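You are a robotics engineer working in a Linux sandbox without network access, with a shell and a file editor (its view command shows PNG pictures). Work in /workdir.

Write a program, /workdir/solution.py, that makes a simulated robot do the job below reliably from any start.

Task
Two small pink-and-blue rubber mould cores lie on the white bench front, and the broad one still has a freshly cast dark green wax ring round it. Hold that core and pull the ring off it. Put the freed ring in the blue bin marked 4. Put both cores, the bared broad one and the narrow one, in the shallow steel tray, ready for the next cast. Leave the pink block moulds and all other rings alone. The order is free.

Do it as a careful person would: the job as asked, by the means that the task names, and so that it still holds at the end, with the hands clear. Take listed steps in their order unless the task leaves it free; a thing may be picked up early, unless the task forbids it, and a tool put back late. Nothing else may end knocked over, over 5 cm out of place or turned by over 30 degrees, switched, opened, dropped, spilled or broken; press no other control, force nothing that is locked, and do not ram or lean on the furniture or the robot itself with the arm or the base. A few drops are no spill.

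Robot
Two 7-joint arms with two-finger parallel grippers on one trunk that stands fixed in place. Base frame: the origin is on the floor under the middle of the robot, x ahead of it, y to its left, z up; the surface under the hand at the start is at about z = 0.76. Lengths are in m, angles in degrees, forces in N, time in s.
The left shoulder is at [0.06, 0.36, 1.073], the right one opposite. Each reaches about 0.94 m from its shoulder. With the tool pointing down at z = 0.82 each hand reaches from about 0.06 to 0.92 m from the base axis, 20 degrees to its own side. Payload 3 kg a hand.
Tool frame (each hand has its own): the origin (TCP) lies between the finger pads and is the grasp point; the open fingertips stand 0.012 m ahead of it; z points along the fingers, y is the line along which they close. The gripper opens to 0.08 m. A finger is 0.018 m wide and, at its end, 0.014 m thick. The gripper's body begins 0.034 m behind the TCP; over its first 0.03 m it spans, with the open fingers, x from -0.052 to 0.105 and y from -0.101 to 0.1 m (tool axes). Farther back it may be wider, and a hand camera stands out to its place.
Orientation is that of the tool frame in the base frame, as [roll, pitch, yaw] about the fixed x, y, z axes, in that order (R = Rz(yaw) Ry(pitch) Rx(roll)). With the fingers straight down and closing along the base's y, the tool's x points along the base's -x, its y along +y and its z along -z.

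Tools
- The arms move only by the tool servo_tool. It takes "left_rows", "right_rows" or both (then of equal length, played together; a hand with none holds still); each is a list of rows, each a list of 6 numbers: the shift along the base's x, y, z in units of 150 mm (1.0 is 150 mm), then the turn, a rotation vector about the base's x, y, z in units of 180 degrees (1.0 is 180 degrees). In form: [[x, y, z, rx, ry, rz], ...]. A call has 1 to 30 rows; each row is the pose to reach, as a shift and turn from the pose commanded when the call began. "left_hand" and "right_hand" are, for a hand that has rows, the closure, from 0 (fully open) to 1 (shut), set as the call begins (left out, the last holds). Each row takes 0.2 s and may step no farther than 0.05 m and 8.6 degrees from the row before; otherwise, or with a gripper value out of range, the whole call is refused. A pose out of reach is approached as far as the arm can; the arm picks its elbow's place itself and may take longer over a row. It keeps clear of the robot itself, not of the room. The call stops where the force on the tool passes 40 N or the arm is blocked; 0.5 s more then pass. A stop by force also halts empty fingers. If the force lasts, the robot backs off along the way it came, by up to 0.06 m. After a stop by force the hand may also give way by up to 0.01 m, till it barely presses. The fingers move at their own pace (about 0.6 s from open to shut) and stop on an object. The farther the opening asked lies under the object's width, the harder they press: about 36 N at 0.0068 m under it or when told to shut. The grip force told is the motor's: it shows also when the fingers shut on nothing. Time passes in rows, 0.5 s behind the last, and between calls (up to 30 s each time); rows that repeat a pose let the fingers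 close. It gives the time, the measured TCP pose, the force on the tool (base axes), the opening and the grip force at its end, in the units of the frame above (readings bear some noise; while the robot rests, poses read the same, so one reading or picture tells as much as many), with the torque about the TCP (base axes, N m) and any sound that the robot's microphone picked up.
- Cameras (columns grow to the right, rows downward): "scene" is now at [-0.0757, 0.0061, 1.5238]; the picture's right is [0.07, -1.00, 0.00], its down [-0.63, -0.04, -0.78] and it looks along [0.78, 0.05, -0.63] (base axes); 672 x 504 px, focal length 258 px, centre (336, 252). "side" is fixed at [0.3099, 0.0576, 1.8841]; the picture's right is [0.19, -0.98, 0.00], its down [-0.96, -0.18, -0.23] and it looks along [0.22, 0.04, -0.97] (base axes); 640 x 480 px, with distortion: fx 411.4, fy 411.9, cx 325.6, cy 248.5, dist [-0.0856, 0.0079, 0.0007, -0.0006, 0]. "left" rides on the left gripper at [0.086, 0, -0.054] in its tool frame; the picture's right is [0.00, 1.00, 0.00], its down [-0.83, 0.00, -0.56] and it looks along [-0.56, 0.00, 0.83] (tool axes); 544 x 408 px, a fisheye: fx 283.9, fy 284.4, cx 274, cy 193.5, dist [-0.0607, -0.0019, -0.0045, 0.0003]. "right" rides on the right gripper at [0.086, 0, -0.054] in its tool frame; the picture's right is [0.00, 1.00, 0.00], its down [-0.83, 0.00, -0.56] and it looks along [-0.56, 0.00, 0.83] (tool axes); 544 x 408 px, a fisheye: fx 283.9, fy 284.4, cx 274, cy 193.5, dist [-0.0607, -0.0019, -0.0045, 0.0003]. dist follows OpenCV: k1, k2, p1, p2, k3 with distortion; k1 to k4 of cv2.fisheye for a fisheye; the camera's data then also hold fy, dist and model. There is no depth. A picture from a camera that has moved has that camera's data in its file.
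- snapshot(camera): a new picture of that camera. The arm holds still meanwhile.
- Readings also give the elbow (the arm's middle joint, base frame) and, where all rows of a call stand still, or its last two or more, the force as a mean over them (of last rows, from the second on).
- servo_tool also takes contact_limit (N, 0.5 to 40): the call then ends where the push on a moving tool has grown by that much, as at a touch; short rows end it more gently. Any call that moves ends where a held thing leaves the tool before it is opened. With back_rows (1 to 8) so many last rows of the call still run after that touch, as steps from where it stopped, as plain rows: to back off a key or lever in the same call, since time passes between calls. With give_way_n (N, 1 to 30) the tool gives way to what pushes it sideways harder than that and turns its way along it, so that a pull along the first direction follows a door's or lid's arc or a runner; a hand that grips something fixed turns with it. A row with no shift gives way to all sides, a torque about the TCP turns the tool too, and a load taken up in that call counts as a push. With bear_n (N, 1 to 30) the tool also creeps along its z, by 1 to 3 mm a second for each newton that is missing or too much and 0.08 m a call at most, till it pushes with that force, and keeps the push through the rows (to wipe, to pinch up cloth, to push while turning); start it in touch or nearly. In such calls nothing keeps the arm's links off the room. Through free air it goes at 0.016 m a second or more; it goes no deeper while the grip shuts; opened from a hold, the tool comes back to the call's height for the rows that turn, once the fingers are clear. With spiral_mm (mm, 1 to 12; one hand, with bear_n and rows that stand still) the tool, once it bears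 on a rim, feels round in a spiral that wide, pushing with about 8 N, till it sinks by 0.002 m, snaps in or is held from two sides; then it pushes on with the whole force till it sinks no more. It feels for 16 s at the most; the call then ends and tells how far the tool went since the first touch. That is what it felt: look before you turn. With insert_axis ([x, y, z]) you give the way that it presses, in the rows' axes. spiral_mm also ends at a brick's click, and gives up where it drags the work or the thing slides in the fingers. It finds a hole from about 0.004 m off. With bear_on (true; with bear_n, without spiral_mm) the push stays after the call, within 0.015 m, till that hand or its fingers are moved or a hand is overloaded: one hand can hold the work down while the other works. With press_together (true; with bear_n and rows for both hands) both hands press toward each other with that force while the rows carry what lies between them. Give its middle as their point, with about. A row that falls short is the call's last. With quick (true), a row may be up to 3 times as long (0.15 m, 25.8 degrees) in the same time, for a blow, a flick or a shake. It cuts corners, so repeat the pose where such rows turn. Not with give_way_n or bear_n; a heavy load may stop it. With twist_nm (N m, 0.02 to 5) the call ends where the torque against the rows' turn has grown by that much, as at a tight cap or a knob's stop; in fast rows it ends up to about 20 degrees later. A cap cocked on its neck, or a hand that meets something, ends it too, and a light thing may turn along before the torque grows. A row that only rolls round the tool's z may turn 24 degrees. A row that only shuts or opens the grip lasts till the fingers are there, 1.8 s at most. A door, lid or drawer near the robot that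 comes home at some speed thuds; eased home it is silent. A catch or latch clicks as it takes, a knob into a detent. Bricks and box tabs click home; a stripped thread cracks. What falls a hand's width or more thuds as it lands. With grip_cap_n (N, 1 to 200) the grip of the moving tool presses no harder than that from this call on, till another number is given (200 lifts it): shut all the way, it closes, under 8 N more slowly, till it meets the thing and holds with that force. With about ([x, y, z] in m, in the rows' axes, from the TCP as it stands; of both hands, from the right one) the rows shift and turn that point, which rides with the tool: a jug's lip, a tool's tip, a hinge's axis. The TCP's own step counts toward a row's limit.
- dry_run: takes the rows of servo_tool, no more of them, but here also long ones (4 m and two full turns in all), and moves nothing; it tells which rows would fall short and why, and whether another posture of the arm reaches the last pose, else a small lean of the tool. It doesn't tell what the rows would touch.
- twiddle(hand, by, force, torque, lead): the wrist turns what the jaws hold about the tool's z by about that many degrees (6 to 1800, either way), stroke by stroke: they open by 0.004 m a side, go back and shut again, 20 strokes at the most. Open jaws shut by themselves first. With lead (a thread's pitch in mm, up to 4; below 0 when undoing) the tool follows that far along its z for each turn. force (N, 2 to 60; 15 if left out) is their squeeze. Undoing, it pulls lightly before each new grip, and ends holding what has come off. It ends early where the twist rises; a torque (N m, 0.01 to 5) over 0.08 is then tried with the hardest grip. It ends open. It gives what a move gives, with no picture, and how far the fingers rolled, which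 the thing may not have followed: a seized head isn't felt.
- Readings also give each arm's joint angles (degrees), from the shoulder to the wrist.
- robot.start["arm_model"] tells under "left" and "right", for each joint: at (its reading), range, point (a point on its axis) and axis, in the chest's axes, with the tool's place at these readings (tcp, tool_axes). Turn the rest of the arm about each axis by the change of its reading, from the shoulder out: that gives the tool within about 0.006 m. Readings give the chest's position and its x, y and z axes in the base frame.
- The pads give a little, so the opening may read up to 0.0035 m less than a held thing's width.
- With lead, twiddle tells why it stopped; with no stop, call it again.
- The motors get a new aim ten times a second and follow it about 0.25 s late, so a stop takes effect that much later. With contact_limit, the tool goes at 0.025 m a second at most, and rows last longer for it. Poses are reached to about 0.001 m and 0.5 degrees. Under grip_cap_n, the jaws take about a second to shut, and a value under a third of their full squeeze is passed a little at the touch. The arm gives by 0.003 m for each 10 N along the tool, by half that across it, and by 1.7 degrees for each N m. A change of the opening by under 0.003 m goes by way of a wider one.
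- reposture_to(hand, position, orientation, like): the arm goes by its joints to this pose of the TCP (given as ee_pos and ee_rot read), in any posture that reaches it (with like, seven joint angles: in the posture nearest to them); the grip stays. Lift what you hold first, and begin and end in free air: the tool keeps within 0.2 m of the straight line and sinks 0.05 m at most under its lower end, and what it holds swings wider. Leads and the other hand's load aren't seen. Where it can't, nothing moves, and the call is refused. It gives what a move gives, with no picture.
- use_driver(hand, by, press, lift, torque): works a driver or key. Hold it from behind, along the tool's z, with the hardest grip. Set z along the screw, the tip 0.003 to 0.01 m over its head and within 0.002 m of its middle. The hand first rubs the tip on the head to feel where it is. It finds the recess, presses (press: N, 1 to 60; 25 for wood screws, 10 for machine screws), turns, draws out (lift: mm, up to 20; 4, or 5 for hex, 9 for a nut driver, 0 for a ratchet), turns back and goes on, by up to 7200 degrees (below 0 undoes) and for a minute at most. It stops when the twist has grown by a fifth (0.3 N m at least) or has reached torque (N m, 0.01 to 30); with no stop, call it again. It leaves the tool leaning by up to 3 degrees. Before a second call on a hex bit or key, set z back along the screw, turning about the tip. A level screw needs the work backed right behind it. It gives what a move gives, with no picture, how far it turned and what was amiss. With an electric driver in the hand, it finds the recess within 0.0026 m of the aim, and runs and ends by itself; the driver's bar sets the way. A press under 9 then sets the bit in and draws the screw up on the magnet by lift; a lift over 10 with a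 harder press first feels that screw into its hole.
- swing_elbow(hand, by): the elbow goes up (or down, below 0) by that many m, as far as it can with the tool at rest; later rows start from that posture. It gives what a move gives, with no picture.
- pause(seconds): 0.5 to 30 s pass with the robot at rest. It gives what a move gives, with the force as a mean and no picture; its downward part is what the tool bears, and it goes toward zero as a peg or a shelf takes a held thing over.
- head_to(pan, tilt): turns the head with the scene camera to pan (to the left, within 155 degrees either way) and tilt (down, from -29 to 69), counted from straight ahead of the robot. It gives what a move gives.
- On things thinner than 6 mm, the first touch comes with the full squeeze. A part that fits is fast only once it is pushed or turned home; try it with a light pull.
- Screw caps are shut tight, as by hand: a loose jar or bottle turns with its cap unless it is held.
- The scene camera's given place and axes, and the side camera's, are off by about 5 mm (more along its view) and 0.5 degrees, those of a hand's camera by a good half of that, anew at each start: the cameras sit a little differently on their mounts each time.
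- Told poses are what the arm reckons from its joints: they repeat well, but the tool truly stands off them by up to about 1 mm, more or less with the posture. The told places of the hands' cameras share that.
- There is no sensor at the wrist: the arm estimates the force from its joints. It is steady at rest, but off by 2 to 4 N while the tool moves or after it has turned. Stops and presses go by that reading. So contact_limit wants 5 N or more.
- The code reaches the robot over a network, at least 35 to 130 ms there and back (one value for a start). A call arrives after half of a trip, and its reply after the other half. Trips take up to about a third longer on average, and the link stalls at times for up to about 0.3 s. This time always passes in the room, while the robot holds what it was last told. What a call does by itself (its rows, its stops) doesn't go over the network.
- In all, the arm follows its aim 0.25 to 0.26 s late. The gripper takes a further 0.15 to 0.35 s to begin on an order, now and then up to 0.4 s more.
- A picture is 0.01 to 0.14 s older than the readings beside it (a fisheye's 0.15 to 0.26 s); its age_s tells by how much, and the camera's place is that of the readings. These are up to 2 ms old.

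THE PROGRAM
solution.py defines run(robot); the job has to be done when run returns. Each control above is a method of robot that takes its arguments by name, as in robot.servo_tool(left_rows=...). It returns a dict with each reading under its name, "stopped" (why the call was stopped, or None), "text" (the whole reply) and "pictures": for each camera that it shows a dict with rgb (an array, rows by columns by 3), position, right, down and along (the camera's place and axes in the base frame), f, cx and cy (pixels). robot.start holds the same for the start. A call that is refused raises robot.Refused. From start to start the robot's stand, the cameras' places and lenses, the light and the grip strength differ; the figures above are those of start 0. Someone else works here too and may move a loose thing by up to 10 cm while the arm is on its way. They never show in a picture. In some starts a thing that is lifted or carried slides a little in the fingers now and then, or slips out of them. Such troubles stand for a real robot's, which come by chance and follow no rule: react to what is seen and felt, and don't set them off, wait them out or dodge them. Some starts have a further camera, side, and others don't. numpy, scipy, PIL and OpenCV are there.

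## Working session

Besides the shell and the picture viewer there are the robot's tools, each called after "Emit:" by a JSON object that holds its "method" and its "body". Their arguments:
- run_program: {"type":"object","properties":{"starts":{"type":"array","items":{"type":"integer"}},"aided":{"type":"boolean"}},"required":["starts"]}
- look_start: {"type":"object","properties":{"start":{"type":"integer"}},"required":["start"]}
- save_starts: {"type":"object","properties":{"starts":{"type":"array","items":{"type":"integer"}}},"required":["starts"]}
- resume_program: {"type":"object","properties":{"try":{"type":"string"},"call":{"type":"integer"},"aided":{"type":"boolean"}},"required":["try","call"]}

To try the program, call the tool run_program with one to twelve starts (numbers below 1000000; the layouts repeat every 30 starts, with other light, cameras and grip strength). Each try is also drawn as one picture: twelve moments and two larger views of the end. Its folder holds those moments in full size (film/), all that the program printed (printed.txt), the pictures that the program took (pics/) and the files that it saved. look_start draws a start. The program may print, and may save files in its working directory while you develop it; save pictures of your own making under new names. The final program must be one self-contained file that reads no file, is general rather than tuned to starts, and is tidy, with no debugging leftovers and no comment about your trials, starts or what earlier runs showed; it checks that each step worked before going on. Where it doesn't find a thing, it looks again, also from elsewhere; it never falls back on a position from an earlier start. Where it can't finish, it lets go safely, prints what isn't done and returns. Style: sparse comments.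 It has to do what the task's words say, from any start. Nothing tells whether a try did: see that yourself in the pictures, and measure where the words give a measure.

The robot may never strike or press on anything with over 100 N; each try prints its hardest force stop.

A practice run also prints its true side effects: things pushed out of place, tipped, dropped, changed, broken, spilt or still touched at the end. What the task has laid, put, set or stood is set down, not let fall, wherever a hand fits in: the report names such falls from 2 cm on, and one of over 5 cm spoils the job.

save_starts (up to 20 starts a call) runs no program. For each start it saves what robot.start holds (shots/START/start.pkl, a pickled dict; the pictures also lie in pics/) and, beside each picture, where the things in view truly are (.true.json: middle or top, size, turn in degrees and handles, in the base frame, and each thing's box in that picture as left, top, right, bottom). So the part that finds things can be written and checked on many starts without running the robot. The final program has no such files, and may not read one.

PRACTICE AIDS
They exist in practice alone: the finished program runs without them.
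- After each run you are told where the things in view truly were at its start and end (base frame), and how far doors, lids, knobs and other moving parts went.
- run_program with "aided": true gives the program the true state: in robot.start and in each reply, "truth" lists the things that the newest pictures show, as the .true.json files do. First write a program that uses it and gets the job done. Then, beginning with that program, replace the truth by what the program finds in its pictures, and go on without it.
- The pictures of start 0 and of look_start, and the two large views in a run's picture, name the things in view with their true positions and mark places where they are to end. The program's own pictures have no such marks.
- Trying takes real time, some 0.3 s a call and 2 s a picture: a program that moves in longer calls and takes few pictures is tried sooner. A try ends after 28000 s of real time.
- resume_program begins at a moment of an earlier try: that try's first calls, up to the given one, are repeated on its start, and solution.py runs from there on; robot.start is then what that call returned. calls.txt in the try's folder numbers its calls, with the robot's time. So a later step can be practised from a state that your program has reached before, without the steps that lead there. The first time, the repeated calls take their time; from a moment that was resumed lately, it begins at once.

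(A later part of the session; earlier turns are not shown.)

```bash
cd /workdir && cat src/d_places.py src/e_arms.py src/f_plans.py
```

```text
# ---------------------------------------------------------------- the tray and the bin

TRAY_HALF = np.array([53.0, 78.0]) * MM
TRAY_RIM, TRAY_FLOOR = 16 * MM, 3 * MM
BIN_LABEL = np.array([91.0, -1.0, 81.0]) * MM
BIN_INSIDE = np.array([88.0, 57.0]) * MM
BIN_FLOOR = 4 * MM
LABEL_AREA = 46 * MM * 19.5 * MM
DIGITS = {
    0: [[(2, -16), (-6, -10), (-9, 6), (-2, 15), (6, 8), (9, -8), (2, -16)]],
    1: [[(2.5, -15), (-2.5, 15)]],
    2: [[(-5, -12), (3, -15), (8, -8), (3, 1), (-9, 12), (8, 12)]],
    3: [[(-5, -13), (4, -16), (8, -9), (-1, -2), (7, 5), (1, 15), (-9, 12)]],
    4: [[(1.5, -17), (-7, -5), (-8.5, 1), (-4, 4), (7, 3)], [(9, -7), (7, 4), (4, 15)]],
    5: [[(9, -16), (-2, -15), (-4, -6), (5, 1), (6, 9), (-3, 16), (-11, 12)]],
    6: [[(6, -16), (-5, -6), (-9, 8), (-2, 15), (7, 8), (3, -1), (-7, 3)]],
    7: [[(-7, -15), (9, -15), (-4, 15)]],
    8: [[(2, -16), (-5, -10), (6, 7), (-2, 15), (-9, 8), (8, -10), (2, -16)]],
    9: [[(3.6, 0.6), (-3, 2.4), (-9, -1), (-5, -13), (4, -17), (7.4, -11), (0, 15)]],
}


@dataclass
class Vessel:
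    """The tray or a bin: the middle of its foot and its axes. A bin's x runs from its open front to its back."""
    foot: np.ndarray
    axes: np.ndarray
    score: float

    def at(self, local):
        return self.foot + np.asarray(local) @ self.axes.T

    def local(self, points):
        return (points - self.foot) @ self.axes

    def margin(self, points, half):
        """How far the outermost of the points lies inside the walls."""
        return float((half - np.abs(self.local(points)[..., :2])).min())


def edge_strength(view, starts, ends, blur=1.0):
    """How clearly each straight edge shows in a view, from 0 to 1; edges out of the picture give 0."""
    t = np.linspace(0.08, 0.92, 14)[:, None]
    points = starts[..., None, :] * (1 - t) + ends[..., None, :] * t
    along = np.gradient(view.project(points), axis=-2)
    along /= np.linalg.norm(along, axis=-1, keepdims=True) + 1e-9
    slope = view.sample(view.slopes(blur), points)
    across = np.abs(slope[..., 0] * along[..., 1] - slope[..., 1] * along[..., 0])
    clear = np.maximum(across - np.abs((slope * along).sum(-1)), 0)
    return (clear / (clear + 0.04)).mean(-1)


def placed(points, poses):
    """Points moved by each of the level poses (x, y, z, yaw)."""
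    poses = np.atleast_2d(poses)
    turns = Rotation.from_euler("z", poses[:, 3:], degrees=True).as_matrix()
    return poses[:, None, :3] + np.einsum("nij,kj->nki", turns, points)


def find_tray(view, around, radius):
    """The steel tray: a colourless rectangle of its size with all four rims showing."""
    corners = np.array([[-1, -1, 0], [1, -1, 0], [1, 1, 0], [-1, 1, 0]]) * np.append(TRAY_HALF, 0)

    def score(poses, blur):
        sides = np.max([edge_strength(view, c, np.roll(c, -1, 1), blur)
                        for c in (placed(corners + np.sign(corners) * grow * MM, poses) for grow in (-2, 0, 2))], 0)
        return np.prod(sides, 1) ** 0.25

    steps = np.arange(-radius, radius, 6 * MM)
    spots = np.array([(around[0] + x, around[1] + y, BENCH_Z + TRAY_RIM) for x in steps for y in steps])
    picture = view.balanced
    plain = ((np.ptp(picture, axis=2) < 0.16 * picture.max(2)) & (picture.max(2) > 45)).astype(np.float32)
    inner = np.array([(x, y, 0) for x in (-0.03, 0, 0.03) for y in (-0.03, 0, 0.03)])
    spots = spots[view.sample(plain, spots[:, None] + inner).mean(1) > 0.85]
    if not len(spots):
        return None
    rough = []
    for yaw in range(-90, 90, 5):
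        poses = np.column_stack([spots, np.full(len(spots), yaw)])
        outline = placed(corners, poses)
        scores = np.prod(edge_strength(view, outline, np.roll(outline, -1, 1), 2.5), 1)
        rough.append((scores.max(), poses[scores.argmax()]))
    rough.sort(key=lambda r: -r[0])
    pose, cost = min((polish(lambda p: -score([p[0], p[1], start[2], p[2]], 1.0)[0], start[[0, 1, 3]],
                             [3 * MM, 3 * MM, 2], 120) for _, start in rough[:6]), key=lambda r: r[1])
    note('tray', pose, -cost)  # dev
    return Vessel(at_height(pose, BENCH_Z), turn(Z, wrap(pose[2], 180)), -cost)


def find_labels(view):
    """Pale rectangles stuck on blue, each as (rough place, upright picture of its face)."""
    r, _, b = np.moveaxis(view.balanced, 2, 0)
    blueness = cv2.GaussianBlur(excess(b, r), (0, 0), 0.7)
    taken = []
    for level in (0.12, 0.06, 0.2):
        holes = ndimage.binary_fill_holes(blueness > level) & (blueness <= level)
        for pixels in blobs(ndimage.binary_opening(ndimage.binary_fill_holes(holes), np.ones((3, 3))), 120):
            if len(pixels) > 6000 or any(np.linalg.norm(pixels.mean(0) - p) < 8 for p in taken):
                continue
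            ray = view.rays(pixels.mean(0))
            middle, facing = view.origin + ray, unit(at_height(ray, 0))
            right = np.cross(facing, Z)
            spread = view.on_plane(pixels, middle @ facing, facing) - middle
            u = spread @ right
            shear = np.polyfit(u, spread[:, 2], 1)[0]
            v = spread[:, 2] - shear * u
            width, height = u.std() * 12 ** 0.5, v.std() * 12 ** 0.5
            filled = np.mean((np.abs(u) < 0.53 * width) & (np.abs(v) < 0.55 * height))
            if 1.4 * height < width < 3 * height and filled > 0.93:
                taken.append(pixels.mean(0))
                u, v = np.meshgrid(np.linspace(-0.5, 0.5, 92) * width, np.linspace(0.5, -0.5, 42) * height)
                face = middle + u[..., None] * right + (v + shear * u)[..., None] * Z
                place = view.origin + ray * np.sqrt(LABEL_AREA / (width * height))
                yield place, view.sample(view.rgb[..., :2].mean(2), face)


def read_digit(face):
    """The single digit that a label's face matches best, and the match from 0 to 1."""
    ink = np.ascontiguousarray(-face[4:-4, 16:-16], np.float32)
    best = (0.0, None)
    for digit, wide, tall in itertools.product(DIGITS, (0.9, 1.1), (0.92, 1.05)):
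        sheet = np.zeros((44, 72), np.uint8)
        strokes = [((np.array(s) * (wide, tall) + (36, 22)) * 16).astype(np.int32) for s in DIGITS[digit]]
        cv2.polylines(sheet, strokes, False, 255, 2, cv2.LINE_AA, 4)
        for blur in (1.5, 2.5, 4.0):
            drawn = cv2.GaussianBlur(sheet.astype(np.float32), (0, 0), blur)
            match = float(cv2.matchTemplate(drawn, ink, cv2.TM_CCOEFF_NORMED).max())
            if match > best[0]:
                best = (match, digit)
    return best[1], best[0]


def labels_with(digit, view):
    """Rough places of the labels that bear a digit, the best match first."""
    read = [(*read_digit(face), place) for place, face in find_labels(view)]
    return [place for d, match, place in sorted(read, key=lambda r: -r[1]) if d == digit and match > 0.85]


def bin_edges():
    edges = [((94, -58, 103), (94, 58, 103)), ((-94, -58, 32), (-94, 58, 32)), ((-97, -64, 0), (-97, 64, 0)),
             ((91, -55, 4), (91, 55, 4))]
    for side in (-1, 1):
        for y in (59.5 * side, 67.5 * side):
            edges += [((-94, y, 32), (-39, y, 101)), ((-39, y, 102), (93, y, 103))]
        edges += [((91, -24, 81 + 10 * side), (91, 22, 81 + 10 * side)),
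                  ((91, 23 * side - 1, 71), (91, 23 * side - 1, 91)),
                  ((-96, 67 * side, 0), (-94, 67 * side, 32)), ((0, 59 * side, 4), (91, 59 * side, 4))]
    return np.array(edges, float).swapaxes(0, 1) * MM


def bin_score(views, poses, blur=1.0):
    """How clearly the edges of a bin show, for level poses of its label."""
    starts, ends = bin_edges() - BIN_LABEL
    return np.mean([edge_strength(v, placed(starts, poses), placed(ends, poses), blur) for v in views], (0, 2))


def refit_bin(views, rough):
    start = np.append(rough.at(BIN_LABEL), heading(rough.axes[:, 0]))
    for blur in (2.0, 1.0):
        start, cost = polish(lambda pose: -bin_score(views, pose, blur)[0], start, [2 * MM, MM, MM, 0.7], 120)
    axes = turn(Z, start[3])
    return Vessel(start[:3] - axes @ BIN_LABEL, axes, -cost)


def fit_bin(views, label):
    """The open-fronted bin that has this label, as placed by the last view, inside its back wall."""
    sight = unit(label - views[-1].origin)
    poses = np.array([(*(label + sight * d * MM), yaw) for d in range(-72, 40, 4) for yaw in range(-45, 46)])
    rough = [Vessel(pose[:3] - turn(Z, pose[3]) @ BIN_LABEL, turn(Z, pose[3]), 0.0)
             for pose in poses[np.argsort(-bin_score(views, poses, 2.5))[:4]]]
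    return max((refit_bin(views, guess) for guess in rough), key=lambda found: found.score)


def bin_contents(view, found):
    """The points of a bin's floor that a view shows covered with wax."""
    x, y = np.meshgrid(np.arange(-86, 60, 2), np.arange(-54, 55, 2))
    floor = np.column_stack([x.ravel(), y.ravel(), np.full(x.size, 8)]) * MM
    _, g, b = np.moveaxis(view.sample(view.balanced, found.at(floor)), 1, 0)
    return floor[excess(g, b) > -0.02]


def bin_walls():
    """Points on the upper edges of a bin and of its neighbours, and on the shelf before them."""
    profile = np.vstack([np.linspace((-97, 33), (-40, 104), 16), np.linspace((-40, 104), (40, 104), 8)])
    sides = [(x, side * y, z) for x, z in profile for side in (-1, 1) for y in (58, 70, 90)]
    fronts = [(x, y, z) for y in range(-160, 161, 10) for x, z in ((-97, 34), (-89, 34), (-110, 0), (-125, 0), (-140, 0))]
    return np.array(sides + fronts) * MM


# ---------------------------------------------------------------- the arms

WIDE_OPEN = 80 * MM
TIP, PAD_HALF = 12 * MM, 9 * MM
ELBOW_UP = [5, 10, 20, 135, 0, 40, 25]


def clearance(points, position, axes, opening):
    """The least distance from points to a hand at that pose; below 0 where one is inside it."""
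    if not len(points):
        return 1.0
    gap = opening / MM / 2
    low, high = np.array([[(-10, gap, -12), (10, gap + 14, 12)], [(-12, gap, -34), (12, gap + 38, -12)],
                          [(-30, -101, -150), (30, 101, -34)], [(-52, -30, -100), (105, 30, -34)]]).swapaxes(0, 1) * MM
    local = (points - position) @ axes
    local[:, 1] = np.abs(local[:, 1])
    out = np.maximum(low - local[:, None], local[:, None] - high)
    return float((np.linalg.norm(np.maximum(out, 0), axis=2) + np.minimum(out.max(2), 0)).min())


def tip_drop(axes):
    """How far the fingertips reach below the TCP."""
    return -TIP * axes[2, 2] + PAD_HALF * abs(axes[2, 0])


def within_reach(hand, position, axes):
    """A position, drawn toward the shoulder if the arm would be stretched out there."""
    wrist = position - 0.207 * axes[:, 2] - (0.06, 0.36 * SIDE[hand], 1.073)
    return position - unit(at_height(wrist, 0)) * max(np.linalg.norm(wrist) - 0.785, 0)


class Arms:
    def __init__(self, robot):
        self.robot, self.readings = robot, robot.start
        self.mounts = {hand: np.zeros(3) for hand in SIDE}

    def pose(self, hand):
        axes = Rotation.from_euler("xyz", self.readings[hand + "_ee_rot"], degrees=True).as_matrix()
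        return np.array(self.readings[hand + "_ee_pos"], float), axes

    def width(self, hand):
        return self.readings[hand + "_gripper_width"]

    def fingers(self, hand):
        """The fingertips as pieces that hide what lies behind them."""
        position, axes = self.pose(hand)
        gap = self.width(hand) / MM / 2
        box = np.array(list(itertools.product((-10, 10), (gap, gap + 13), (-12, 8)))) * MM
        return [(PLAIN, position + box * (1, side, 1) @ axes.T) for side in (-1, 1)]

    def picture(self, hand):
        self.readings = self.robot.pause(seconds=0.5)
        return self.robot.snapshot(camera=hand)["pictures"][hand]

    def look(self, hand):
        return View(self.picture(hand), self.pose(hand)[1] @ self.mounts[hand])

    def course(self, hand, stops, step):
        """Poses a row apart; turns are counted from straight down, so that the wrist never winds round."""
        marks = [np.append(p, Rotation.from_matrix(axes @ DOWN.T).as_rotvec()) for p, axes in [self.pose(hand), *stops]]
        poses = []
        for a, b in zip(marks, marks[1:]):
            count = int(max(np.linalg.norm((b - a)[:3]) / step, np.linalg.norm((b - a)[3:]) / np.radians(8))) + 1
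            poses += [(m[:3], Rotation.from_rotvec(m[3:]).as_matrix() @ DOWN) for m in np.linspace(a, b, count + 1)[1:]]
        return poses + poses[-1:]

    def rows(self, hand, poses):
        position, axes = self.pose(hand)
        return [np.append((p - position) / 0.15, Rotation.from_matrix(a @ axes.T).as_rotvec() / np.pi).tolist()
                for p, a in poses]

    def reaches(self, hand, *stops):
        poses = self.course(hand, stops, 0.04)
        rows = self.rows(hand, poses[::-(len(poses) // 20 + 1)][::-1])
        try:
            return "fall short" not in self.robot.dry_run(**{hand + "_rows": rows})["text"]
        except self.robot.Refused:
            return False

    def wound_up(self, hand):
        return bool((np.abs(self.readings[hand + "_joint angles"])[[0, 2, 4]] > (70, 70, 100)).any())

    def unwind(self, hand, position):
        """Go by the joints to a position, pointing down, with the elbow up."""
        try:
            self.readings = self.robot.reposture_to(hand=hand, position=position.tolist(),
                                                    orientation=[180, 0, 180], like=ELBOW_UP)
        except self.robot.Refused as refusal:
            note('refused', refusal)  # dev
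            self.move(hand, (position, DOWN))

    def servo(self, hand, rows, opening=None, **options):
        if opening is not None:
            options[hand + "_hand"] = float(np.clip(1 - opening / WIDE_OPEN, 0, 1))
        try:
            self.readings = self.robot.servo_tool(**{hand + "_rows": rows}, **options)
        except self.robot.Refused as refusal:
            raise Trouble(f"a move of the {hand} arm was refused: {refusal}") from refusal
        return self.readings["stopped"]

    def move(self, hand, *stops, step=0.04, **options):
        poses = self.course(hand, stops, step)
        for first in range(0, len(poses), 30):
            stopped = self.servo(hand, self.rows(hand, poses[first:first + 30]), **options)
            if stopped:
                raise Trouble(f"the {hand} arm stopped: {stopped}")
        position, axes = self.pose(hand)
        if np.linalg.norm(position - poses[-1][0]) > 6 * MM or np.abs(axes - poses[-1][1]).max() > 0.06:
            raise Trouble(f"the {hand} arm fell short")

    def feel(self, hand, position, step):
        """Go straight toward a position; True where a touch ends the move."""
        poses = self.course(hand, [(position, self.pose(hand)[1])], step)
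        return any(self.servo(hand, self.rows(hand, poses[first:first + 30]), contact_limit=6)
                   for first in range(0, len(poses), 30))

    def shift(self, hand, by, **options):
        position, axes = self.pose(hand)
        self.move(hand, (position + by, axes), **options)

    def grip(self, hand, opening):
        self.servo(hand, [[0.0] * 6], opening)


# ---------------------------------------------------------------- plans

GRIP_POINT = {"cast": -10 * MM * X, "broad": -3 * MM * X, "narrow": -4 * MM * X, "ring": np.zeros(3)}
KNOB = RING_SEAT + 35 * MM * Y
RELEASE = 9 * MM


def crowding(gap, wanted=10 * MM):
    """The cost of having less room than wanted."""
    return max(wanted - gap, 0) / (2 * MM)


def toppled(thing):
    """Whether a core stands on its end, or the sprue points up where the hand would come."""
    on_end = thing.kind != "ring" and abs(thing.axes[2, 0]) > 0.7
    return on_end or thing.kind in ("cast", "ring") and thing.axes[2, 1] > 0.7


def grasps(thing, floor, obstacles, ready):
    """Ways to take a lying thing, as (hand, position, axes, opening), the best first."""
    point = thing.at(GRIP_POINT[thing.kind])
    length = -thing.axes[:, 1] if thing.kind == "ring" else thing.axes[:, 0]
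    plans = []
    for hand, about, lean in itertools.product(SIDE, (0, 180), (0, -15, 15, -30, 30)):
        yaw = wrap(heading(length) + about)
        axes = turn(Z, yaw) @ turn(Y, lean) @ DOWN
        # The sprue has to point at the other hand once this one faces forward again.
        if thing.kind == "cast" and SIDE[hand] * (axes[:, 1] @ thing.axes[:, 1]) > 0 or lean < -15:
            continue
        height = floor + tip_drop(axes) + MM
        position = point + axes[:, 2] * (height - point[2]) / axes[2, 2]
        opening = (40 if thing.kind == "ring" else 33) * MM
        cost = abs(lean) / 12 + (abs(yaw + 20 * SIDE[hand]) / 100) ** 2 + (hand != ready)
        cost += crowding(clearance(obstacles, position, axes, opening))
        plans.append((cost, hand, position, axes, opening))
    plans.sort(key=lambda plan: plan[0])
    note('grasps', [(round(p[0], 1), p[1]) for p in plans[:4]], clearance(obstacles, *plans[0][2:]))  # dev
    return [plan[1:] for plan in plans]


def sprue_grasp(cast, holder_axes):
    """The pose that pinches the sprue's knob along the core's axis, leaning away from the holding hand."""
    sprue = cast.axes[:, 1]
    outward = cast.axes[:, 2] * np.sign(cast.axes[:, 2] @ holder_axes[:, 2])
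    z = -np.cos(np.radians(33)) * sprue - np.sin(np.radians(33)) * outward
    return cast.at(KNOB) - 2 * MM * z, frame(z, np.cross(z, outward))


def tray_places(tray, held, taken, obstacles):
    """Poses over the tray's floor for a hand that holds a core, the best first."""
    plans = []
    for x, y, yaw in itertools.product(range(-20, 21, 10), range(-36, 37, 12), (0, -90, 90)):
        axes = tray.axes @ turn(Z, yaw) @ DOWN
        position = tray.at([x * MM, y * MM, TRAY_FLOOR + TIP])
        core = held.out_of(position, axes)
        cost = abs(x + 5) / 20 + abs(abs(y) - 26) / 12 + abs(yaw) / 45 + y / 200
        cost += crowding(clearance(obstacles, position, axes, 30 * MM))
        cost += crowding(tray.margin(core.points(), TRAY_HALF), 15 * MM)
        for other in taken:
            cost += crowding(apart(other, core.position), 45 * MM)
            cost += crowding(clearance(other[None], position, axes, 30 * MM), 20 * MM)
        plans.append((cost, position, axes))
    return [plan[1:] for plan in sorted(plans, key=lambda plan: plan[0])]


def bin_places(found, held, width, contents):
    """Ways to stand the held ring on a free part of the bin's floor, as (position, axes, nudge), the best first.

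    The nudge is the sideways move that then lays a ring standing on its signet flat.
    """
    walls, plans = bin_walls(), []
    for pitch, roll in itertools.product((25, 35, 45, 55), (-28, -12, 12, 28)):
        axes = turn((-0.78, 0, 0.63), roll) @ turn(Y, -pitch) @ DOWN
        ring = held.out_of(np.zeros(3), axes)
        points = ring.points()
        low, high = sorted((ring.at(-13 * MM * Y), ring.at(40 * MM * Y)), key=lambda end: end[2])
        nudge = np.sign(roll) * (46 - 0.6 * abs(roll)) * MM * Y * (ring.axes[2, 1] > 0.6)
        lying = np.linspace(low, low + 53 * MM * unit(at_height(high - low + nudge, 0)), 5)
        options = []
        for x, y, fall in itertools.product(range(-80, -29, 5), range(-30, 31, 6), (0, 6, 12, 20, 30)):
            position = np.array([x, y, fall]) * MM + (BIN_FLOOR - points[:, 2].min()) * Z
            cost = 5 * abs(ring.axes[2, 1]) + fall / 2
            cost += 3 * crowding((BIN_INSIDE - np.abs(position + points)[:, :2]).min(), 9 * MM)
            cost += 0.4 * crowding((BIN_INSIDE - np.abs(position + lying)[:, :2]).min(), 10 * MM)
            if len(contents):
                gaps = np.linalg.norm((position + lying[:, None] - contents)[..., :2], axis=2).min(1)
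                cost += crowding(gaps[0], 17 * MM) + 0.3 * crowding(gaps[1], 14 * MM)
            options.append((cost, position))
        best = (np.inf, None)
        for cost, position in sorted(options, key=lambda option: option[0]):
            if cost >= best[0]:
                break
            room = min(clearance(walls, p, axes, width + RELEASE) for p in (position, position + nudge))
            best = min(best, (cost + 6 * crowding(room, 7 * MM), position), key=lambda option: option[0])
        plans.append((best[0], found.at(best[1]), found.axes @ axes, found.axes @ nudge))
        if best[0] < 9: note('   bin place', pitch, roll, round(best[0], 1), best[1], high - low, nudge)  # dev
    return [plan[1:] for plan in sorted(plans, key=lambda plan: plan[0])]
```

```bash
cd /workdir && cat dev.py sm.py ed.py mont.py && ls runs | tail -20 && ls runs/009_start12 | head -80
```

```text
# ---- development harness
import pickle as _pk, time as _tm, traceback as _tb
_F = None
def note(*a):
    global _F
    if _F is None: _F = open('log.txt', 'w')
    print(*[np.round(x, 4) if isinstance(x, (np.ndarray, float)) else x for x in a], file=_F, flush=True)
def tell(t):
    return f"{t.kind} m={t.match:.2f} {t.position.round(4)} ypr={Rotation.from_matrix(t.axes).as_euler('ZYX', degrees=True).round()} bot={t.bottom():.4f}"
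_KEEP = ('broad mould core', 'narrow mould core', 'freshly cast wax ring')
class Logger:
    def __init__(s, r):
        s.r = r; s.start = r.start; s.Refused = r.Refused; s.n = 0; s.T = {}; s.truth(r.start); s.last = r.start
    def truth(s, o):
        for t in o.get('truth') or []:
            p = t.get('centre') or t.get('top'); k = t['name']
            if sum(u['name'] == k for u in o['truth']) > 1 or k in ('wax ring', 'ring mould', 'mould top'): continue
            new = (p, t.get('yaw'), t.get('tilt'))
            if k in s.T and (np.abs(np.subtract(s.T[k][0], p)).max() > 0.0015) or (k not in s.T and k in _KEEP):
                note('      T', k, *new, t.get('foot_top_z'))
            elif k in s.T: continue
            s.T[k] = new
    def __getattr__(s, name):
        f = getattr(s.r, name)
        def call(**k):
            s.n += 1
            o = f(**k)
            if name == 'snapshot':
                _pk.dump({**o, 'readings': {a: b for a, b in s.last.items() if a.startswith(('left_', 'right_'))}}, open('p%03d.pkl' % s.n, 'wb')); note('  #%d snap' % s.n, k['camera'])
            elif name == 'pause':
                s.last = o
                if o.get('sound') or o['stopped']: note('  pause', o.get('sound'), o['stopped'])
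            elif name == 'dry_run':
                if 'short' in o['text']: note('  dry', o['text'][:200])
            elif 'left_ee_pos' in o:
                s.last = o
                h = k.get('hand') or ('left' if 'left_rows' in k else 'right')
                note('  #%d' % s.n, name[:5], h[0], len(k.get(h + '_rows', [])), 't', o['clock'], o[h + '_ee_pos'], np.round(o[h + '_ee_rot']).astype(int).tolist(), 'F', o[h + '_force'], 'w', o['left_gripper_width'], o['right_gripper_width'], 'q', np.round(o[h + '_joint angles']).astype(int).tolist(), (o['stopped'] or '').replace('the force on the tool changed by as much as was asked', 'TOUCH').split(';')[0], *[v for a, v in o.items() if 'sound' in a or 'heard' in a])
            s.truth(o)
            return o
        return call
_run = run
def print(*a, **k):
    import builtins
    builtins.print(*a, **k)
    if not k: note('PRINT', *a)
def run(robot):
    try: _run(Logger(robot))
    except Exception:
        note(_tb.format_exc()); raise
import sys,glob,re
for d in sorted(glob.glob(f'/workdir/runs/{sys.argv[1]}_start*'),key=lambda d:int(d.split('start')[1])):
    print('=====',d.split('/')[-1])
    L=open(d+'/log.txt').read().split('\n')
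    pat=sys.argv[2] if len(sys.argv)>2 else 'PRINT|stopped|refused|dry|Error|pause'
    for l in L:
        if re.search(pat,l): print(l[:int(sys.argv[3]) if len(sys.argv)>3 else 260])
def edit(name, *pairs):
    f=f'/workdir/{name}' if name.endswith('.py') else __import__('glob').glob(f'/workdir/src/{name}_*.py')[0]
    s=open(f).read()
    for p in pairs:
        if len(p)==2:
            assert s.count(p[0])==1,(s.count(p[0]),p[0])
            s=s.replace(*p)
        else:
            a=s.index(p[0]);b=s.index(p[1],a) if p[1] else len(s)
            s=s[:a]+p[2]+s[b:]
    open(f,'w').write(s)
import sys,pickle,numpy as np,cv2
def load(f):
    if f.endswith('.pkl'):
        o=pickle.load(open(f,'rb')); return list(o['pictures'].values())[0]['rgb'][:,:,::-1].copy()
    return cv2.imread(f)
def mont(ims,cols,out):
    h=max(i.shape[0] for i in ims);w=max(i.shape[1] for i in ims)
    M=np.zeros((h*((len(ims)+cols-1)//cols),w*cols,3),np.uint8)
    for k,i in enumerate(ims): M[h*(k//cols):h*(k//cols)+i.shape[0],w*(k%cols):w*(k%cols)+i.shape[1]]=i
    cv2.imwrite(out,M)
if __name__=='__main__':
    mont([load(f) for f in sys.argv[3:]],int(sys.argv[2]),sys.argv[1])
005_start8
005_start9
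006_start0
006_start2
007_start0
007_start2
008_start1
008_start2
008_start3
008_start4
009_start10
009_start11
009_start12
009_start13
009_start14
009_start5
009_start6
009_start7
009_start8
009_start9
calls.txt
film
film.png
log.txt
p004.pkl
p007.pkl
p011.pkl
p014.pkl
p017.pkl
p020.pkl
p023.pkl
p026.pkl
p029.pkl
p032.pkl
p035.pkl
p039.pkl
p042.pkl
p047.pkl
p053.pkl
p055.pkl
p058.pkl
p060.pkl
p063.pkl
p065.pkl
p071.pkl
p076.pkl
p087.pkl
p092.pkl
p096.pkl
p103.pkl
p106.pkl
p109.pkl
p112.pkl
p115.pkl
p118.pkl
p121.pkl
p124.pkl
p127.pkl
p130.pkl
p134.pkl
p137.pkl
p140.pkl
p143.pkl
p146.pkl
p149.pkl
p153.pkl
p159.pkl
p162.pkl
p165.pkl
p168.pkl
p171.pkl
p176.pkl
p179.pkl
p182.pkl
p185.pkl
p189.pkl
p192.pkl
p195.pkl
p198.pkl
p201.pkl
p204.pkl
p207.pkl
p210.pkl
p213.pkl
p216.pkl
p220.pkl
p225.pkl
p228.pkl
p231.pkl
p234.pkl
p237.pkl
p242.pkl
p245.pkl
p248.pkl
p251.pkl
p255.pkl
p258.pkl
p261.pkl
p264.pkl
p267.pkl
```

```bash
cd /workdir && grep -n -E "STEP|Setback|new wax|bin again|bin place|held|snapshot" runs/009_start12/log.txt | cut -c1-220 | sed -n 1,90p
```

```text
28:STEP cast fetch cast
50:held right cast m=0.84 [ 0.4997 -0.0398  0.7981] ypr=[ 21. -14.  -0.] bot=0.7890 | in hand cast m=0.84 [-0.0102  0.0001  0.0046] ypr=[-179.   14.  179.] bot=-0.0091 [0.84]
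51:STEP cast pull_ring right
62:held right cast m=0.86 [ 0.507  -0.0775  0.9068] ypr=[-3. -4. 56.] bot=0.8939 | in hand cast m=0.86 [-0.0075 -0.0001  0.0036] ypr=[178.  16. 178.] bot=-0.0103 [0.86]
66:held right cast m=0.87 [ 0.507  -0.0777  0.9068] ypr=[-2. -4. 58.] bot=0.8940 | in hand cast m=0.87 [-0.0074 -0.0001  0.0033] ypr=[178.  15. 180.] bot=-0.0105 [0.87]
71:held right cast m=0.91 [ 0.508  -0.0793  0.9064] ypr=[-1. -3. 58.] bot=0.8935 | in hand cast m=0.91 [-0.0077 -0.      0.0034] ypr=[ 178.   15. -180.] bot=-0.0104 [0.91]
82:held left ring m=0.96 [ 0.5426 -0.0459  0.9241] ypr=[-0. -4. 57.] bot=0.9106 | in hand ring m=0.96 [ 0.0194 -0.0001  0.0338] ypr=[ 91.   1. -58.] bot=-0.0011 [0.96]
87:STEP ring bin_ring left
91:bin again [ 0.8776 -0.0581  0.8605] -9.6447 0.4244
92:held left ring m=0.88 [ 0.7152 -0.0283  0.9385] ypr=[81. -2. 89.] bot=0.9251 | in hand ring m=0.88 [0.0162 0.0008 0.0349] ypr=[ 90.   2. -61.] bot=-0.0011 [0.88]
108:new wax 0 737 1009 
110:PRINT Setback: the ring does not show in the bin.
111:STEP broad tray_core right
120:held right broad m=0.90 [0.4905 0.1498 0.8189] ypr=[  1. -13.   3.] bot=0.8098 | in hand broad m=0.90 [-0.0104  0.0007  0.0037] ypr=[ 179.   13. -176.] bot=-0.0050 [0.9]
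132:STEP ring fetch ring
182:PRINT Setback: the left arm fell short.
183:STEP ring fetch ring
245:PRINT Setback: the left arm fell short.
246:STEP ring fetch ring
298:PRINT Setback: the left arm fell short.
299:STEP ring fetch ring
353:PRINT Setback: the left arm fell short.
354:STEP ring fetch ring
404:PRINT Setback: the left arm fell short.
405:STEP ring fetch ring
461:PRINT Setback: the left arm fell short.
462:STEP narrow fetch narrow
483:held left narrow m=0.96 [ 0.5649 -0.1241  0.7957] ypr=[10. -1.  1.] bot=0.7898 | in hand narrow m=0.96 [-0.004   0.0004  0.0068] ypr=[-180.    1. -179.] bot=0.0010 [0.96]
484:STEP narrow tray_core left
492:held left narrow m=0.98 [0.4758 0.1982 0.8153] ypr=[-1. -1.  1.] bot=0.8094 | in hand narrow m=0.98 [-0.0047  0.0005  0.0073] ypr=[-180.    0. -179.] bot=0.0015 [0.98]
```

```bash
cd /workdir && sed -n 1,135p runs/009_start12/log.txt | cut -c1-230; python3 mont.py v/a.png 3 runs/009_start12/p026.pkl runs/009_start12/p076.pkl runs/009_start12/p087.pkl
```

```text
      T broad mould core [0.498, -0.042, 0.769] 22.0 74 [0.759, 0.779]
      T freshly cast wax ring [0.502, -0.026, 0.772] 22.0 74 [0.759, 0.784]
      T narrow mould core [0.562, -0.124, 0.766] -79.0 0 [0.76, 0.772]
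  #1 servo r 12 t 3.0 [0.3298, -0.4797, 1.0995] [180, 0, 180] F [0.7, 2.2, -0.7] w 0.08 0.08 q [-6, -51, -15, 156, -12, 74, -13] 
  #2 servo l 9 t 5.4 [0.4198, 0.19, 0.9098] [180, -10, -180] F [-0.8, -0.1, -0.1] w 0.08 0.08 q [14, -5, 10, 150, 7, 44, 19] 
  #4 snap left
  #5 servo l 5 t 8.1 [0.4203, 0.04, 0.9101] [-180, -10, 180] F [0.0, 0.4, -1.3] w 0.08 0.08 q [22, 7, 18, 135, 6, 46, 35] 
  #7 snap left
mount left [0.0014 0.0007 0.0021] [0.0014 0.0007 0.002 ] [0.0014 0.0006 0.0021]
  #8 servo l 15 t 14.0 [0.3301, 0.4797, 1.0998] [180, 0, 180] F [-0.2, -0.3, -0.6] w 0.08 0.08 q [-6, -51, -15, 156, -12, 74, -12] 
  #9 servo r 10 t 16.6 [0.4195, -0.1899, 0.9101] [-180, -10, 180] F [2.2, 0.9, -0.4] w 0.08 0.08 q [14, -5, 10, 150, 7, 44, 19] 
  #11 snap right
  #12 servo r 5 t 19.3 [0.4199, -0.0403, 0.9099] [180, -10, -180] F [1.4, 2.0, -0.8] w 0.08 0.08 q [22, 7, 18, 135, 6, 46, 35] 
  #14 snap right
mount right [ 0.0004 -0.0003 -0.0003] [ 0.0005 -0.0003 -0.0003] [ 0.0004 -0.0003 -0.0002]
tray [ 0.4882  0.1697 -0.2421] 0.7865
  #15 servo r 6 t 24.6 [0.5005, -0.0199, 1.0604] [-180, 25, 180] F [0.2, 0.7, 0.3] w 0.08 0.08 q [22, -5, 18, 132, -25, 36, 58] 
  #17 snap right
  #18 servo r 7 t 28.2 [0.7308, 0.0084, 1.0496] [-180, 25, 175] F [2.3, 2.9, 0.3] w 0.08 0.08 q [21, 31, 13, 85, -29, 48, 53] 
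  #20 snap right
bin [ 0.8807 -0.0589  0.8613] -9.9883 0.6146
  #21 servo r 4 t 32.2 [0.7208, -0.0915, 1.0504] [-180, 25, 175] F [1.3, 0.6, 1.2] w 0.08 0.08 q [12, 21, 12, 101, -26, 39, 46] 
  #23 snap right
bin [ 0.8809 -0.0586  0.8613] -10.1485 0.6001
  #24 servo r 4 t 36.8 [0.8122, -0.0453, 1.0212] [-180, 15, 170] F [0.8, 1.4, -0.3] w 0.08 0.08 q [18, 50, 12, 55, -20, 65, 42] 
  #26 snap right
bin [ 0.8797 -0.0584  0.8618] -10.0441 0.6058 0.6408
STEP cast fetch cast
  #27 servo r 12 t 41.0 [0.4304, -0.0512, 0.8847] [180, 0, -180] F [1.1, 1.8, -1.1] w 0.08 0.08 q [15, 8, 24, 141, -6, 32, 44] 
  #29 snap right
glance broad m=0.92 [ 0.4998 -0.0421  0.7656] ypr=[17.  3. -0.] bot=0.7596
  #30 servo r 4 t 44.1 [0.5235, -0.002, 0.8506] [180, 0, 180] F [0.9, 0.2, 0.5] w 0.08 0.08 q [17, 27, 21, 119, -16, 36, 48] 
  #32 snap right
  #33 servo r 4 t 46.7 [0.5239, -0.0818, 0.8507] [180, 0, 180] F [-0.3, 1.1, -0.2] w 0.08 0.08 q [10, 21, 20, 129, -13, 32, 40] 
  #35 snap right
inspect 2 [ 0.4971 -0.0419  0.7684] cast m=0.96 [ 0.4989 -0.0415  0.7687] ypr=[ 22. -18.  -1.] bot=0.7587
grasps [(0.0, 'right'), (1.3, 'right'), (5.1, 'left'), (5.4, 'left')] 0.0134
  #37 servo r 4 t 51.3 [0.4903, -0.0452, 0.8479] [-180, 0, -158] F [1.2, 1.3, 0.6] w 0.08 0.0327 q [10, 21, 25, 130, -17, 32, 26] 
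  #39 snap right
again cast m=0.96 [ 0.4991 -0.0419  0.7693] ypr=[ 23. -18.  -1.] bot=0.7592
  #40 servo r 5 t 54.2 [0.4907, -0.0461, 0.7945] [180, 0, -158] F [1.2, 2.0, 1.4] w 0.08 0.0327 q [13, 28, 20, 129, -22, 26, 30] 
  #42 snap right
again cast m=0.96 [ 0.4995 -0.0414  0.7692] ypr=[ 22. -18.  -1.] bot=0.7591
  #43 servo r 10 t 58.0 [0.4906, -0.0448, 0.7731] [180, 0, -158] F [0.8, -1.2, -1.3] w 0.08 0.0327 q [15, 32, 18, 128, -24, 24, 31] 
  #44 servo r 1 t 59.4 [0.4906, -0.0448, 0.7731] [180, 0, -158] F [0.9, -0.9, -1.3] w 0.08 0.0172 q [15, 32, 18, 128, -24, 24, 31] 
  #45 servo r 5 t 60.9 [0.4903, -0.0438, 0.8028] [180, 0, -158] F [-0.5, 0.1, -2.5] w 0.08 0.0172 q [13, 27, 21, 129, -21, 27, 29] 
      T broad mould core [0.498, -0.04, 0.799] 25.0 74 [0.789, 0.809]
      T freshly cast wax ring [0.501, -0.024, 0.802] 25.0 74 [0.789, 0.814]
  #47 snap right
held right cast m=0.84 [ 0.4997 -0.0398  0.7981] ypr=[ 21. -14.  -0.] bot=0.7890 | in hand cast m=0.84 [-0.0102  0.0001  0.0046] ypr=[-179.   14.  179.] bot=-0.0091 [0.84]
STEP cast pull_ring right
  #48 servo r 5 t 63.7 [0.4899, -0.0444, 0.9107] [180, 0, -158] F [-0.9, -0.7, -1.9] w 0.08 0.0172 q [8, 13, 28, 130, -9, 39, 21] 
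      T broad mould core [0.497, -0.041, 0.907] 25.0 74 [0.897, 0.917]
      T freshly cast wax ring [0.501, -0.025, 0.91] 25.0 74 [0.897, 0.922]
  #49 servo r 9 t 66.1 [0.5002, -0.082, 0.9098] [122, -6, -170] F [-1.1, -2.0, 0.0] w 0.08 0.0172 q [-28, 22, 46, 133, 63, 50, -40] 
      T broad mould core [0.507, -0.076, 0.907] 85.0 86 [0.895, 0.919]
      T freshly cast wax ring [0.517, -0.07, 0.919] 85.0 86 [0.89, 0.948]
  #50 servo l 15 t 69.8 [0.5251, 0.0814, 0.9968] [179, 66, 87] F [0.8, 3.5, -2.9] w 0.0296 0.0172 q [114, -57, -93, 140, 22, 22, -102] 
  #51 servo l 4 t 71.2 [0.5207, -0.0006, 0.9606] [178, 67, 86] F [0.8, 3.2, -1.7] w 0.0296 0.0172 q [131, -63, -99, 136, 23, 10, -104] 
  #53 snap right
  #55 snap left
held right cast m=0.86 [ 0.507  -0.0775  0.9068] ypr=[-3. -4. 56.] bot=0.8939 | in hand cast m=0.86 [-0.0075 -0.0001  0.0036] ypr=[178.  16. 178.] bot=-0.0103 [0.86]
  #56 servo l 3 t 74.9 [0.5169, -0.0331, 0.9476] [171, 67, 79] F [0.7, 3.0, -0.2] w 0.0296 0.0172 q [137, -66, -101, 134, 21, 5, -106] 
  #58 snap right
  #60 snap left
held right cast m=0.87 [ 0.507  -0.0777  0.9068] ypr=[-2. -4. 58.] bot=0.8940 | in hand cast m=0.87 [-0.0074 -0.0001  0.0033] ypr=[178.  15. 180.] bot=-0.0105 [0.87]
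  #61 servo l 4 t 78.8 [0.5163, -0.0561, 0.9385] [170, 65, 79] F [-1.5, 7.8, 1.9] w 0.0297 0.017 q [142, -66, -102, 132, 21, 1, -105] 
      T broad mould core [0.508, -0.078, 0.907] 85.0 86 [0.895, 0.919]
  #63 snap right
  #65 snap left
held right cast m=0.91 [ 0.508  -0.0793  0.9064] ypr=[-1. -3. 58.] bot=0.8935 | in hand cast m=0.91 [-0.0077 -0.      0.0034] ypr=[ 178.   15. -180.] bot=-0.0104 [0.91]
  #66 servo l 2 t 82.3 [0.5172, -0.0578, 0.9381] [172, 65, 81] F [-1.8, 11.0, 1.1] w 0.0298 0.017 q [142, -65, -103, 132, 22, 1, -104] 
      T broad mould core [0.509, -0.08, 0.906] 85.0 86 [0.894, 0.918]
      T freshly cast wax ring [0.518, -0.073, 0.918] 85.0 86 [0.889, 0.947]
  #67 servo l 1 t 83.7 [0.5175, -0.0588, 0.9383] [172, 65, 82] F [-0.1, 9.0, 2.6] w 0.0045 0.0172 q [143, -65, -102, 132, 22, 0, -104]  pop
  #68 servo l 9 t 86.1 [0.5403, -0.0611, 0.9384] [172, 65, 82] F [-0.3, 3.1, -1.8] w 0.0045 0.0172 q [144, -64, -104, 128, 23, 3, -105] 
      T broad mould core [0.508, -0.076, 0.907] 85.0 86 [0.895, 0.919]
      T freshly cast wax ring [0.541, -0.075, 0.918] 85.0 86 [0.889, 0.947]
  #69 servo l 4 t 87.5 [0.5412, -0.0233, 0.956] [172, 65, 82] F [-0.3, 2.2, -1.8] w 0.0045 0.0172 q [137, -62, -101, 131, 23, 7, -104] 
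      T freshly cast wax ring [0.542, -0.038, 0.936] 86.0 86 [0.907, 0.965]
  #71 snap left
held left ring m=0.96 [ 0.5426 -0.0459  0.9241] ypr=[-0. -4. 57.] bot=0.9106 | in hand ring m=0.96 [ 0.0194 -0.0001  0.0338] ypr=[ 91.   1. -58.] bot=-0.0011 [0.96]
  #72 servo r 3 t 89.9 [0.5004, -0.1417, 0.9097] [122, -6, -170] F [-2.2, -0.4, -2.0] w 0.0045 0.0172 q [-32, 18, 43, 135, 59, 56, -42] 
      T broad mould core [0.507, -0.136, 0.907] 85.0 87 [0.895, 0.919]
  #73 repos l 0 t 94.5 [0.5416, 0.0059, 0.9604] [-180, 0, 180] F [0.8, -0.6, 0.1] w 0.0044 0.0172 q [26, 16, 11, 115, -4, 49, 39] 
      T freshly cast wax ring [0.531, 0.006, 0.942] 179.0 91 [0.913, 0.97]
STEP ring bin_ring left
  #74 servo l 6 t 96.3 [0.712, -0.0284, 0.9769] [180, 30, 170] F [0.2, 0.8, 0.1] w 0.0044 0.0172 q [30, 32, 1, 97, -26, 26, 42] 
      T freshly cast wax ring [0.713, -0.028, 0.955] 169.0 90 [0.928, 0.983]
  #76 snap left
bin again [ 0.8776 -0.0581  0.8605] -9.6447 0.4244
held left ring m=0.88 [ 0.7152 -0.0283  0.9385] ypr=[81. -2. 89.] bot=0.9251 | in hand ring m=0.88 [0.0162 0.0008 0.0349] ypr=[ 90.   2. -61.] bot=-0.0011 [0.88]
  #78 servo l 5 t 101.8 [0.7407, -0.009, 0.9702] [156, 29, 139] F [-1.5, 1.0, 0.7] w 0.0044 0.0172 q [32, 35, -4, 93, -42, 25, 29] 
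      T freshly cast wax ring [0.746, -0.002, 0.95] 151.0 69 [0.923, 0.978]
  #79 servo l 16 t 105.6 [0.8108, -0.0214, 0.9609] [156, 29, 139] F [-0.7, 0.0, -0.5] w 0.0044 0.0172 q [29, 48, -1, 72, -35, 31, 20] 
      T freshly cast wax ring [0.816, -0.014, 0.941] 152.0 69 [0.914, 0.968]
  #80 servo l 10 t 108.2 [0.8097, -0.0224, 0.9274] [156, 29, 139] F [0.5, -1.2, 0.7] w 0.0044 0.017 q [29, 51, -2, 72, -36, 28, 22] 
      T freshly cast wax ring [0.815, -0.015, 0.907] 152.0 69 [0.88, 0.935]
  #81 servo l 10 t 110.8 [0.8098, -0.0216, 0.9195] [156, 29, 139] F [-0.6, 0.4, 0.2] w 0.0044 0.017 q [29, 52, -2, 72, -36, 28, 22] 
      T freshly cast wax ring [0.815, -0.014, 0.899] 152.0 69 [0.872, 0.927]
  #82 servo l 1 t 112.2 [0.81, -0.0213, 0.9185] [155, 29, 139] F [-0.6, 0.6, 1.0] w 0.0134 0.017 q [30, 52, -2, 72, -37, 28, 23] 
      T freshly cast wax ring [0.813, -0.014, 0.891] 152.0 67 [0.864, 0.918]
  #83 servo l 11 t 115.0 [0.8048, -0.05, 0.918] [155, 29, 139] F [0.3, -0.3, -2.1] w 0.0134 0.017 q [32, 54, -2, 68, -36, 31, 23] 
      T freshly cast wax ring [0.804, -0.035, 0.868] 154.0 3 [0.861, 0.875]
  #84 servo l 10 t 117.6 [0.7414, -0.0098, 0.9817] [156, 29, 139] F [-0.8, 1.2, -1.9] w 0.0134 0.017 q [33, 34, -4, 93, -40, 26, 28] 
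  #85 servo l 6 t 119.4 [0.7837, -0.0303, 1.022] [-180, 15, 170] F [1.9, -0.3, -2.5] w 0.08 0.0174 q [25, 50, 7, 55, -12, 62, 24] 
  #87 snap left
new wax 0 737 1009 
  #88 servo l 5 t 122.1 [0.6625, -0.0196, 1.0323] [-180, 0, 180] F [1.9, -0.5, -2.2] w 0.08 0.0174 q [25, 32, 9, 79, -5, 69, 35] 
PRINT Setback: the ring does not show in the bin.
STEP broad tray_core right
  #89 servo l 18 t 126.3 [0.3303, 0.4795, 1.0991] [-180, 0, 180] F [2.0, -1.1, -2.0] w 0.08 0.0174 q [-4, -51, -17, 156, -14, 74, -11] 
  #90 servo r 9 t 128.7 [0.4978, 0.17, 0.9003] [-180, 0, 180] F [-0.4, -1.8, -2.0] w 0.08 0.0174 q [39, 36, 13, 94, -10, 52, 56] 
      T broad mould core [0.505, 0.17, 0.897] 21.0 78 [0.887, 0.907]
  #92 snap right
tray [ 0.4903  0.1728 -0.3425] 0.8258
  #94 servo r 4 t 132.4 [0.4801, 0.1493, 0.8227] [-180, 0, 180] F [-0.4, -1.9, -1.9] w 0.08 0.0174 q [40, 39, 12, 101, -12, 41, 58] 
      T broad mould core [0.488, 0.15, 0.819] 21.0 78 [0.81, 0.829]
  #96 snap right
held right broad m=0.90 [0.4905 0.1498 0.8189] ypr=[  1. -13.   3.] bot=0.8098 | in hand broad m=0.90 [-0.0104  0.0007  0.0037] ypr=[ 179.   13. -176.] bot=-0.0050 [0.9]
  #97 servo r 9 t 136.1 [0.4802, 0.1488, 0.7829] [-180, 0, 180] F [0.1, 0.9, 1.0] w 0.08 0.0174 q [40, 44, 11, 100, -12, 38, 58] 
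      T broad mould core [0.488, 0.149, 0.779] 21.0 78 [0.77, 0.789]
  #98 servo r 11 t 138.8 [0.4805, 0.1491, 0.7752] [-180, 0, 180] F [-0.5, 0.1, -0.6] w 0.08 0.0174 q [41, 45, 11, 100, -12, 37, 58] stopped in row 11 (right hand): TOUCH
      T broad mould core [0.488, 0.149, 0.772] 21.0 78 [0.762, 0.782]
  #99 servo r 1 t 140.0 [0.4805, 0.1492, 0.7752] [-180, 0, 180] F [-0.7, 0.1, -0.7] w 0.08 0.0264 q [41, 45, 11, 100, -12, 37, 58] 
      T broad mould core [0.49, 0.15, 0.769] -178.0 90 [0.763, 0.775]
  #100 servo r 4 t 141.4 [0.4809, 0.149, 0.8152] [-180, 0, 180] F [0.3, -0.4, -0.6] w 0.08 0.0264 q [40, 40, 11, 101, -11, 40, 58] 
  #101 servo r 4 t 143.3 [0.4993, 0.173, 0.8999] [180, 0, 180] F [1.2, -0.6, -1.2] w 0.08 0.08 q [40, 36, 13, 93, -10, 52, 56] 
  #103 snap right
tray [ 0.4883  0.1685 -0.281 ] 0.8326
in tray broad m=0.97 [0.4905 0.1499 0.7684] ypr=[ 0.  0. -1.] bot=0.7628
STEP ring fetch ring
  #104 servo r 8 t 148.7 [0.7004, -0.0113, 0.8851] [180, 0, -180] F [-0.5, 0.5, -0.9] w 0.08 0.08 q [22, 44, 8, 81, -7, 56, 32] 
  #106 snap right
glance ring m=0.65 [ 0.671  -0.0697  0.7617] ypr=[47.  0. 89.] bot=0.7484
```

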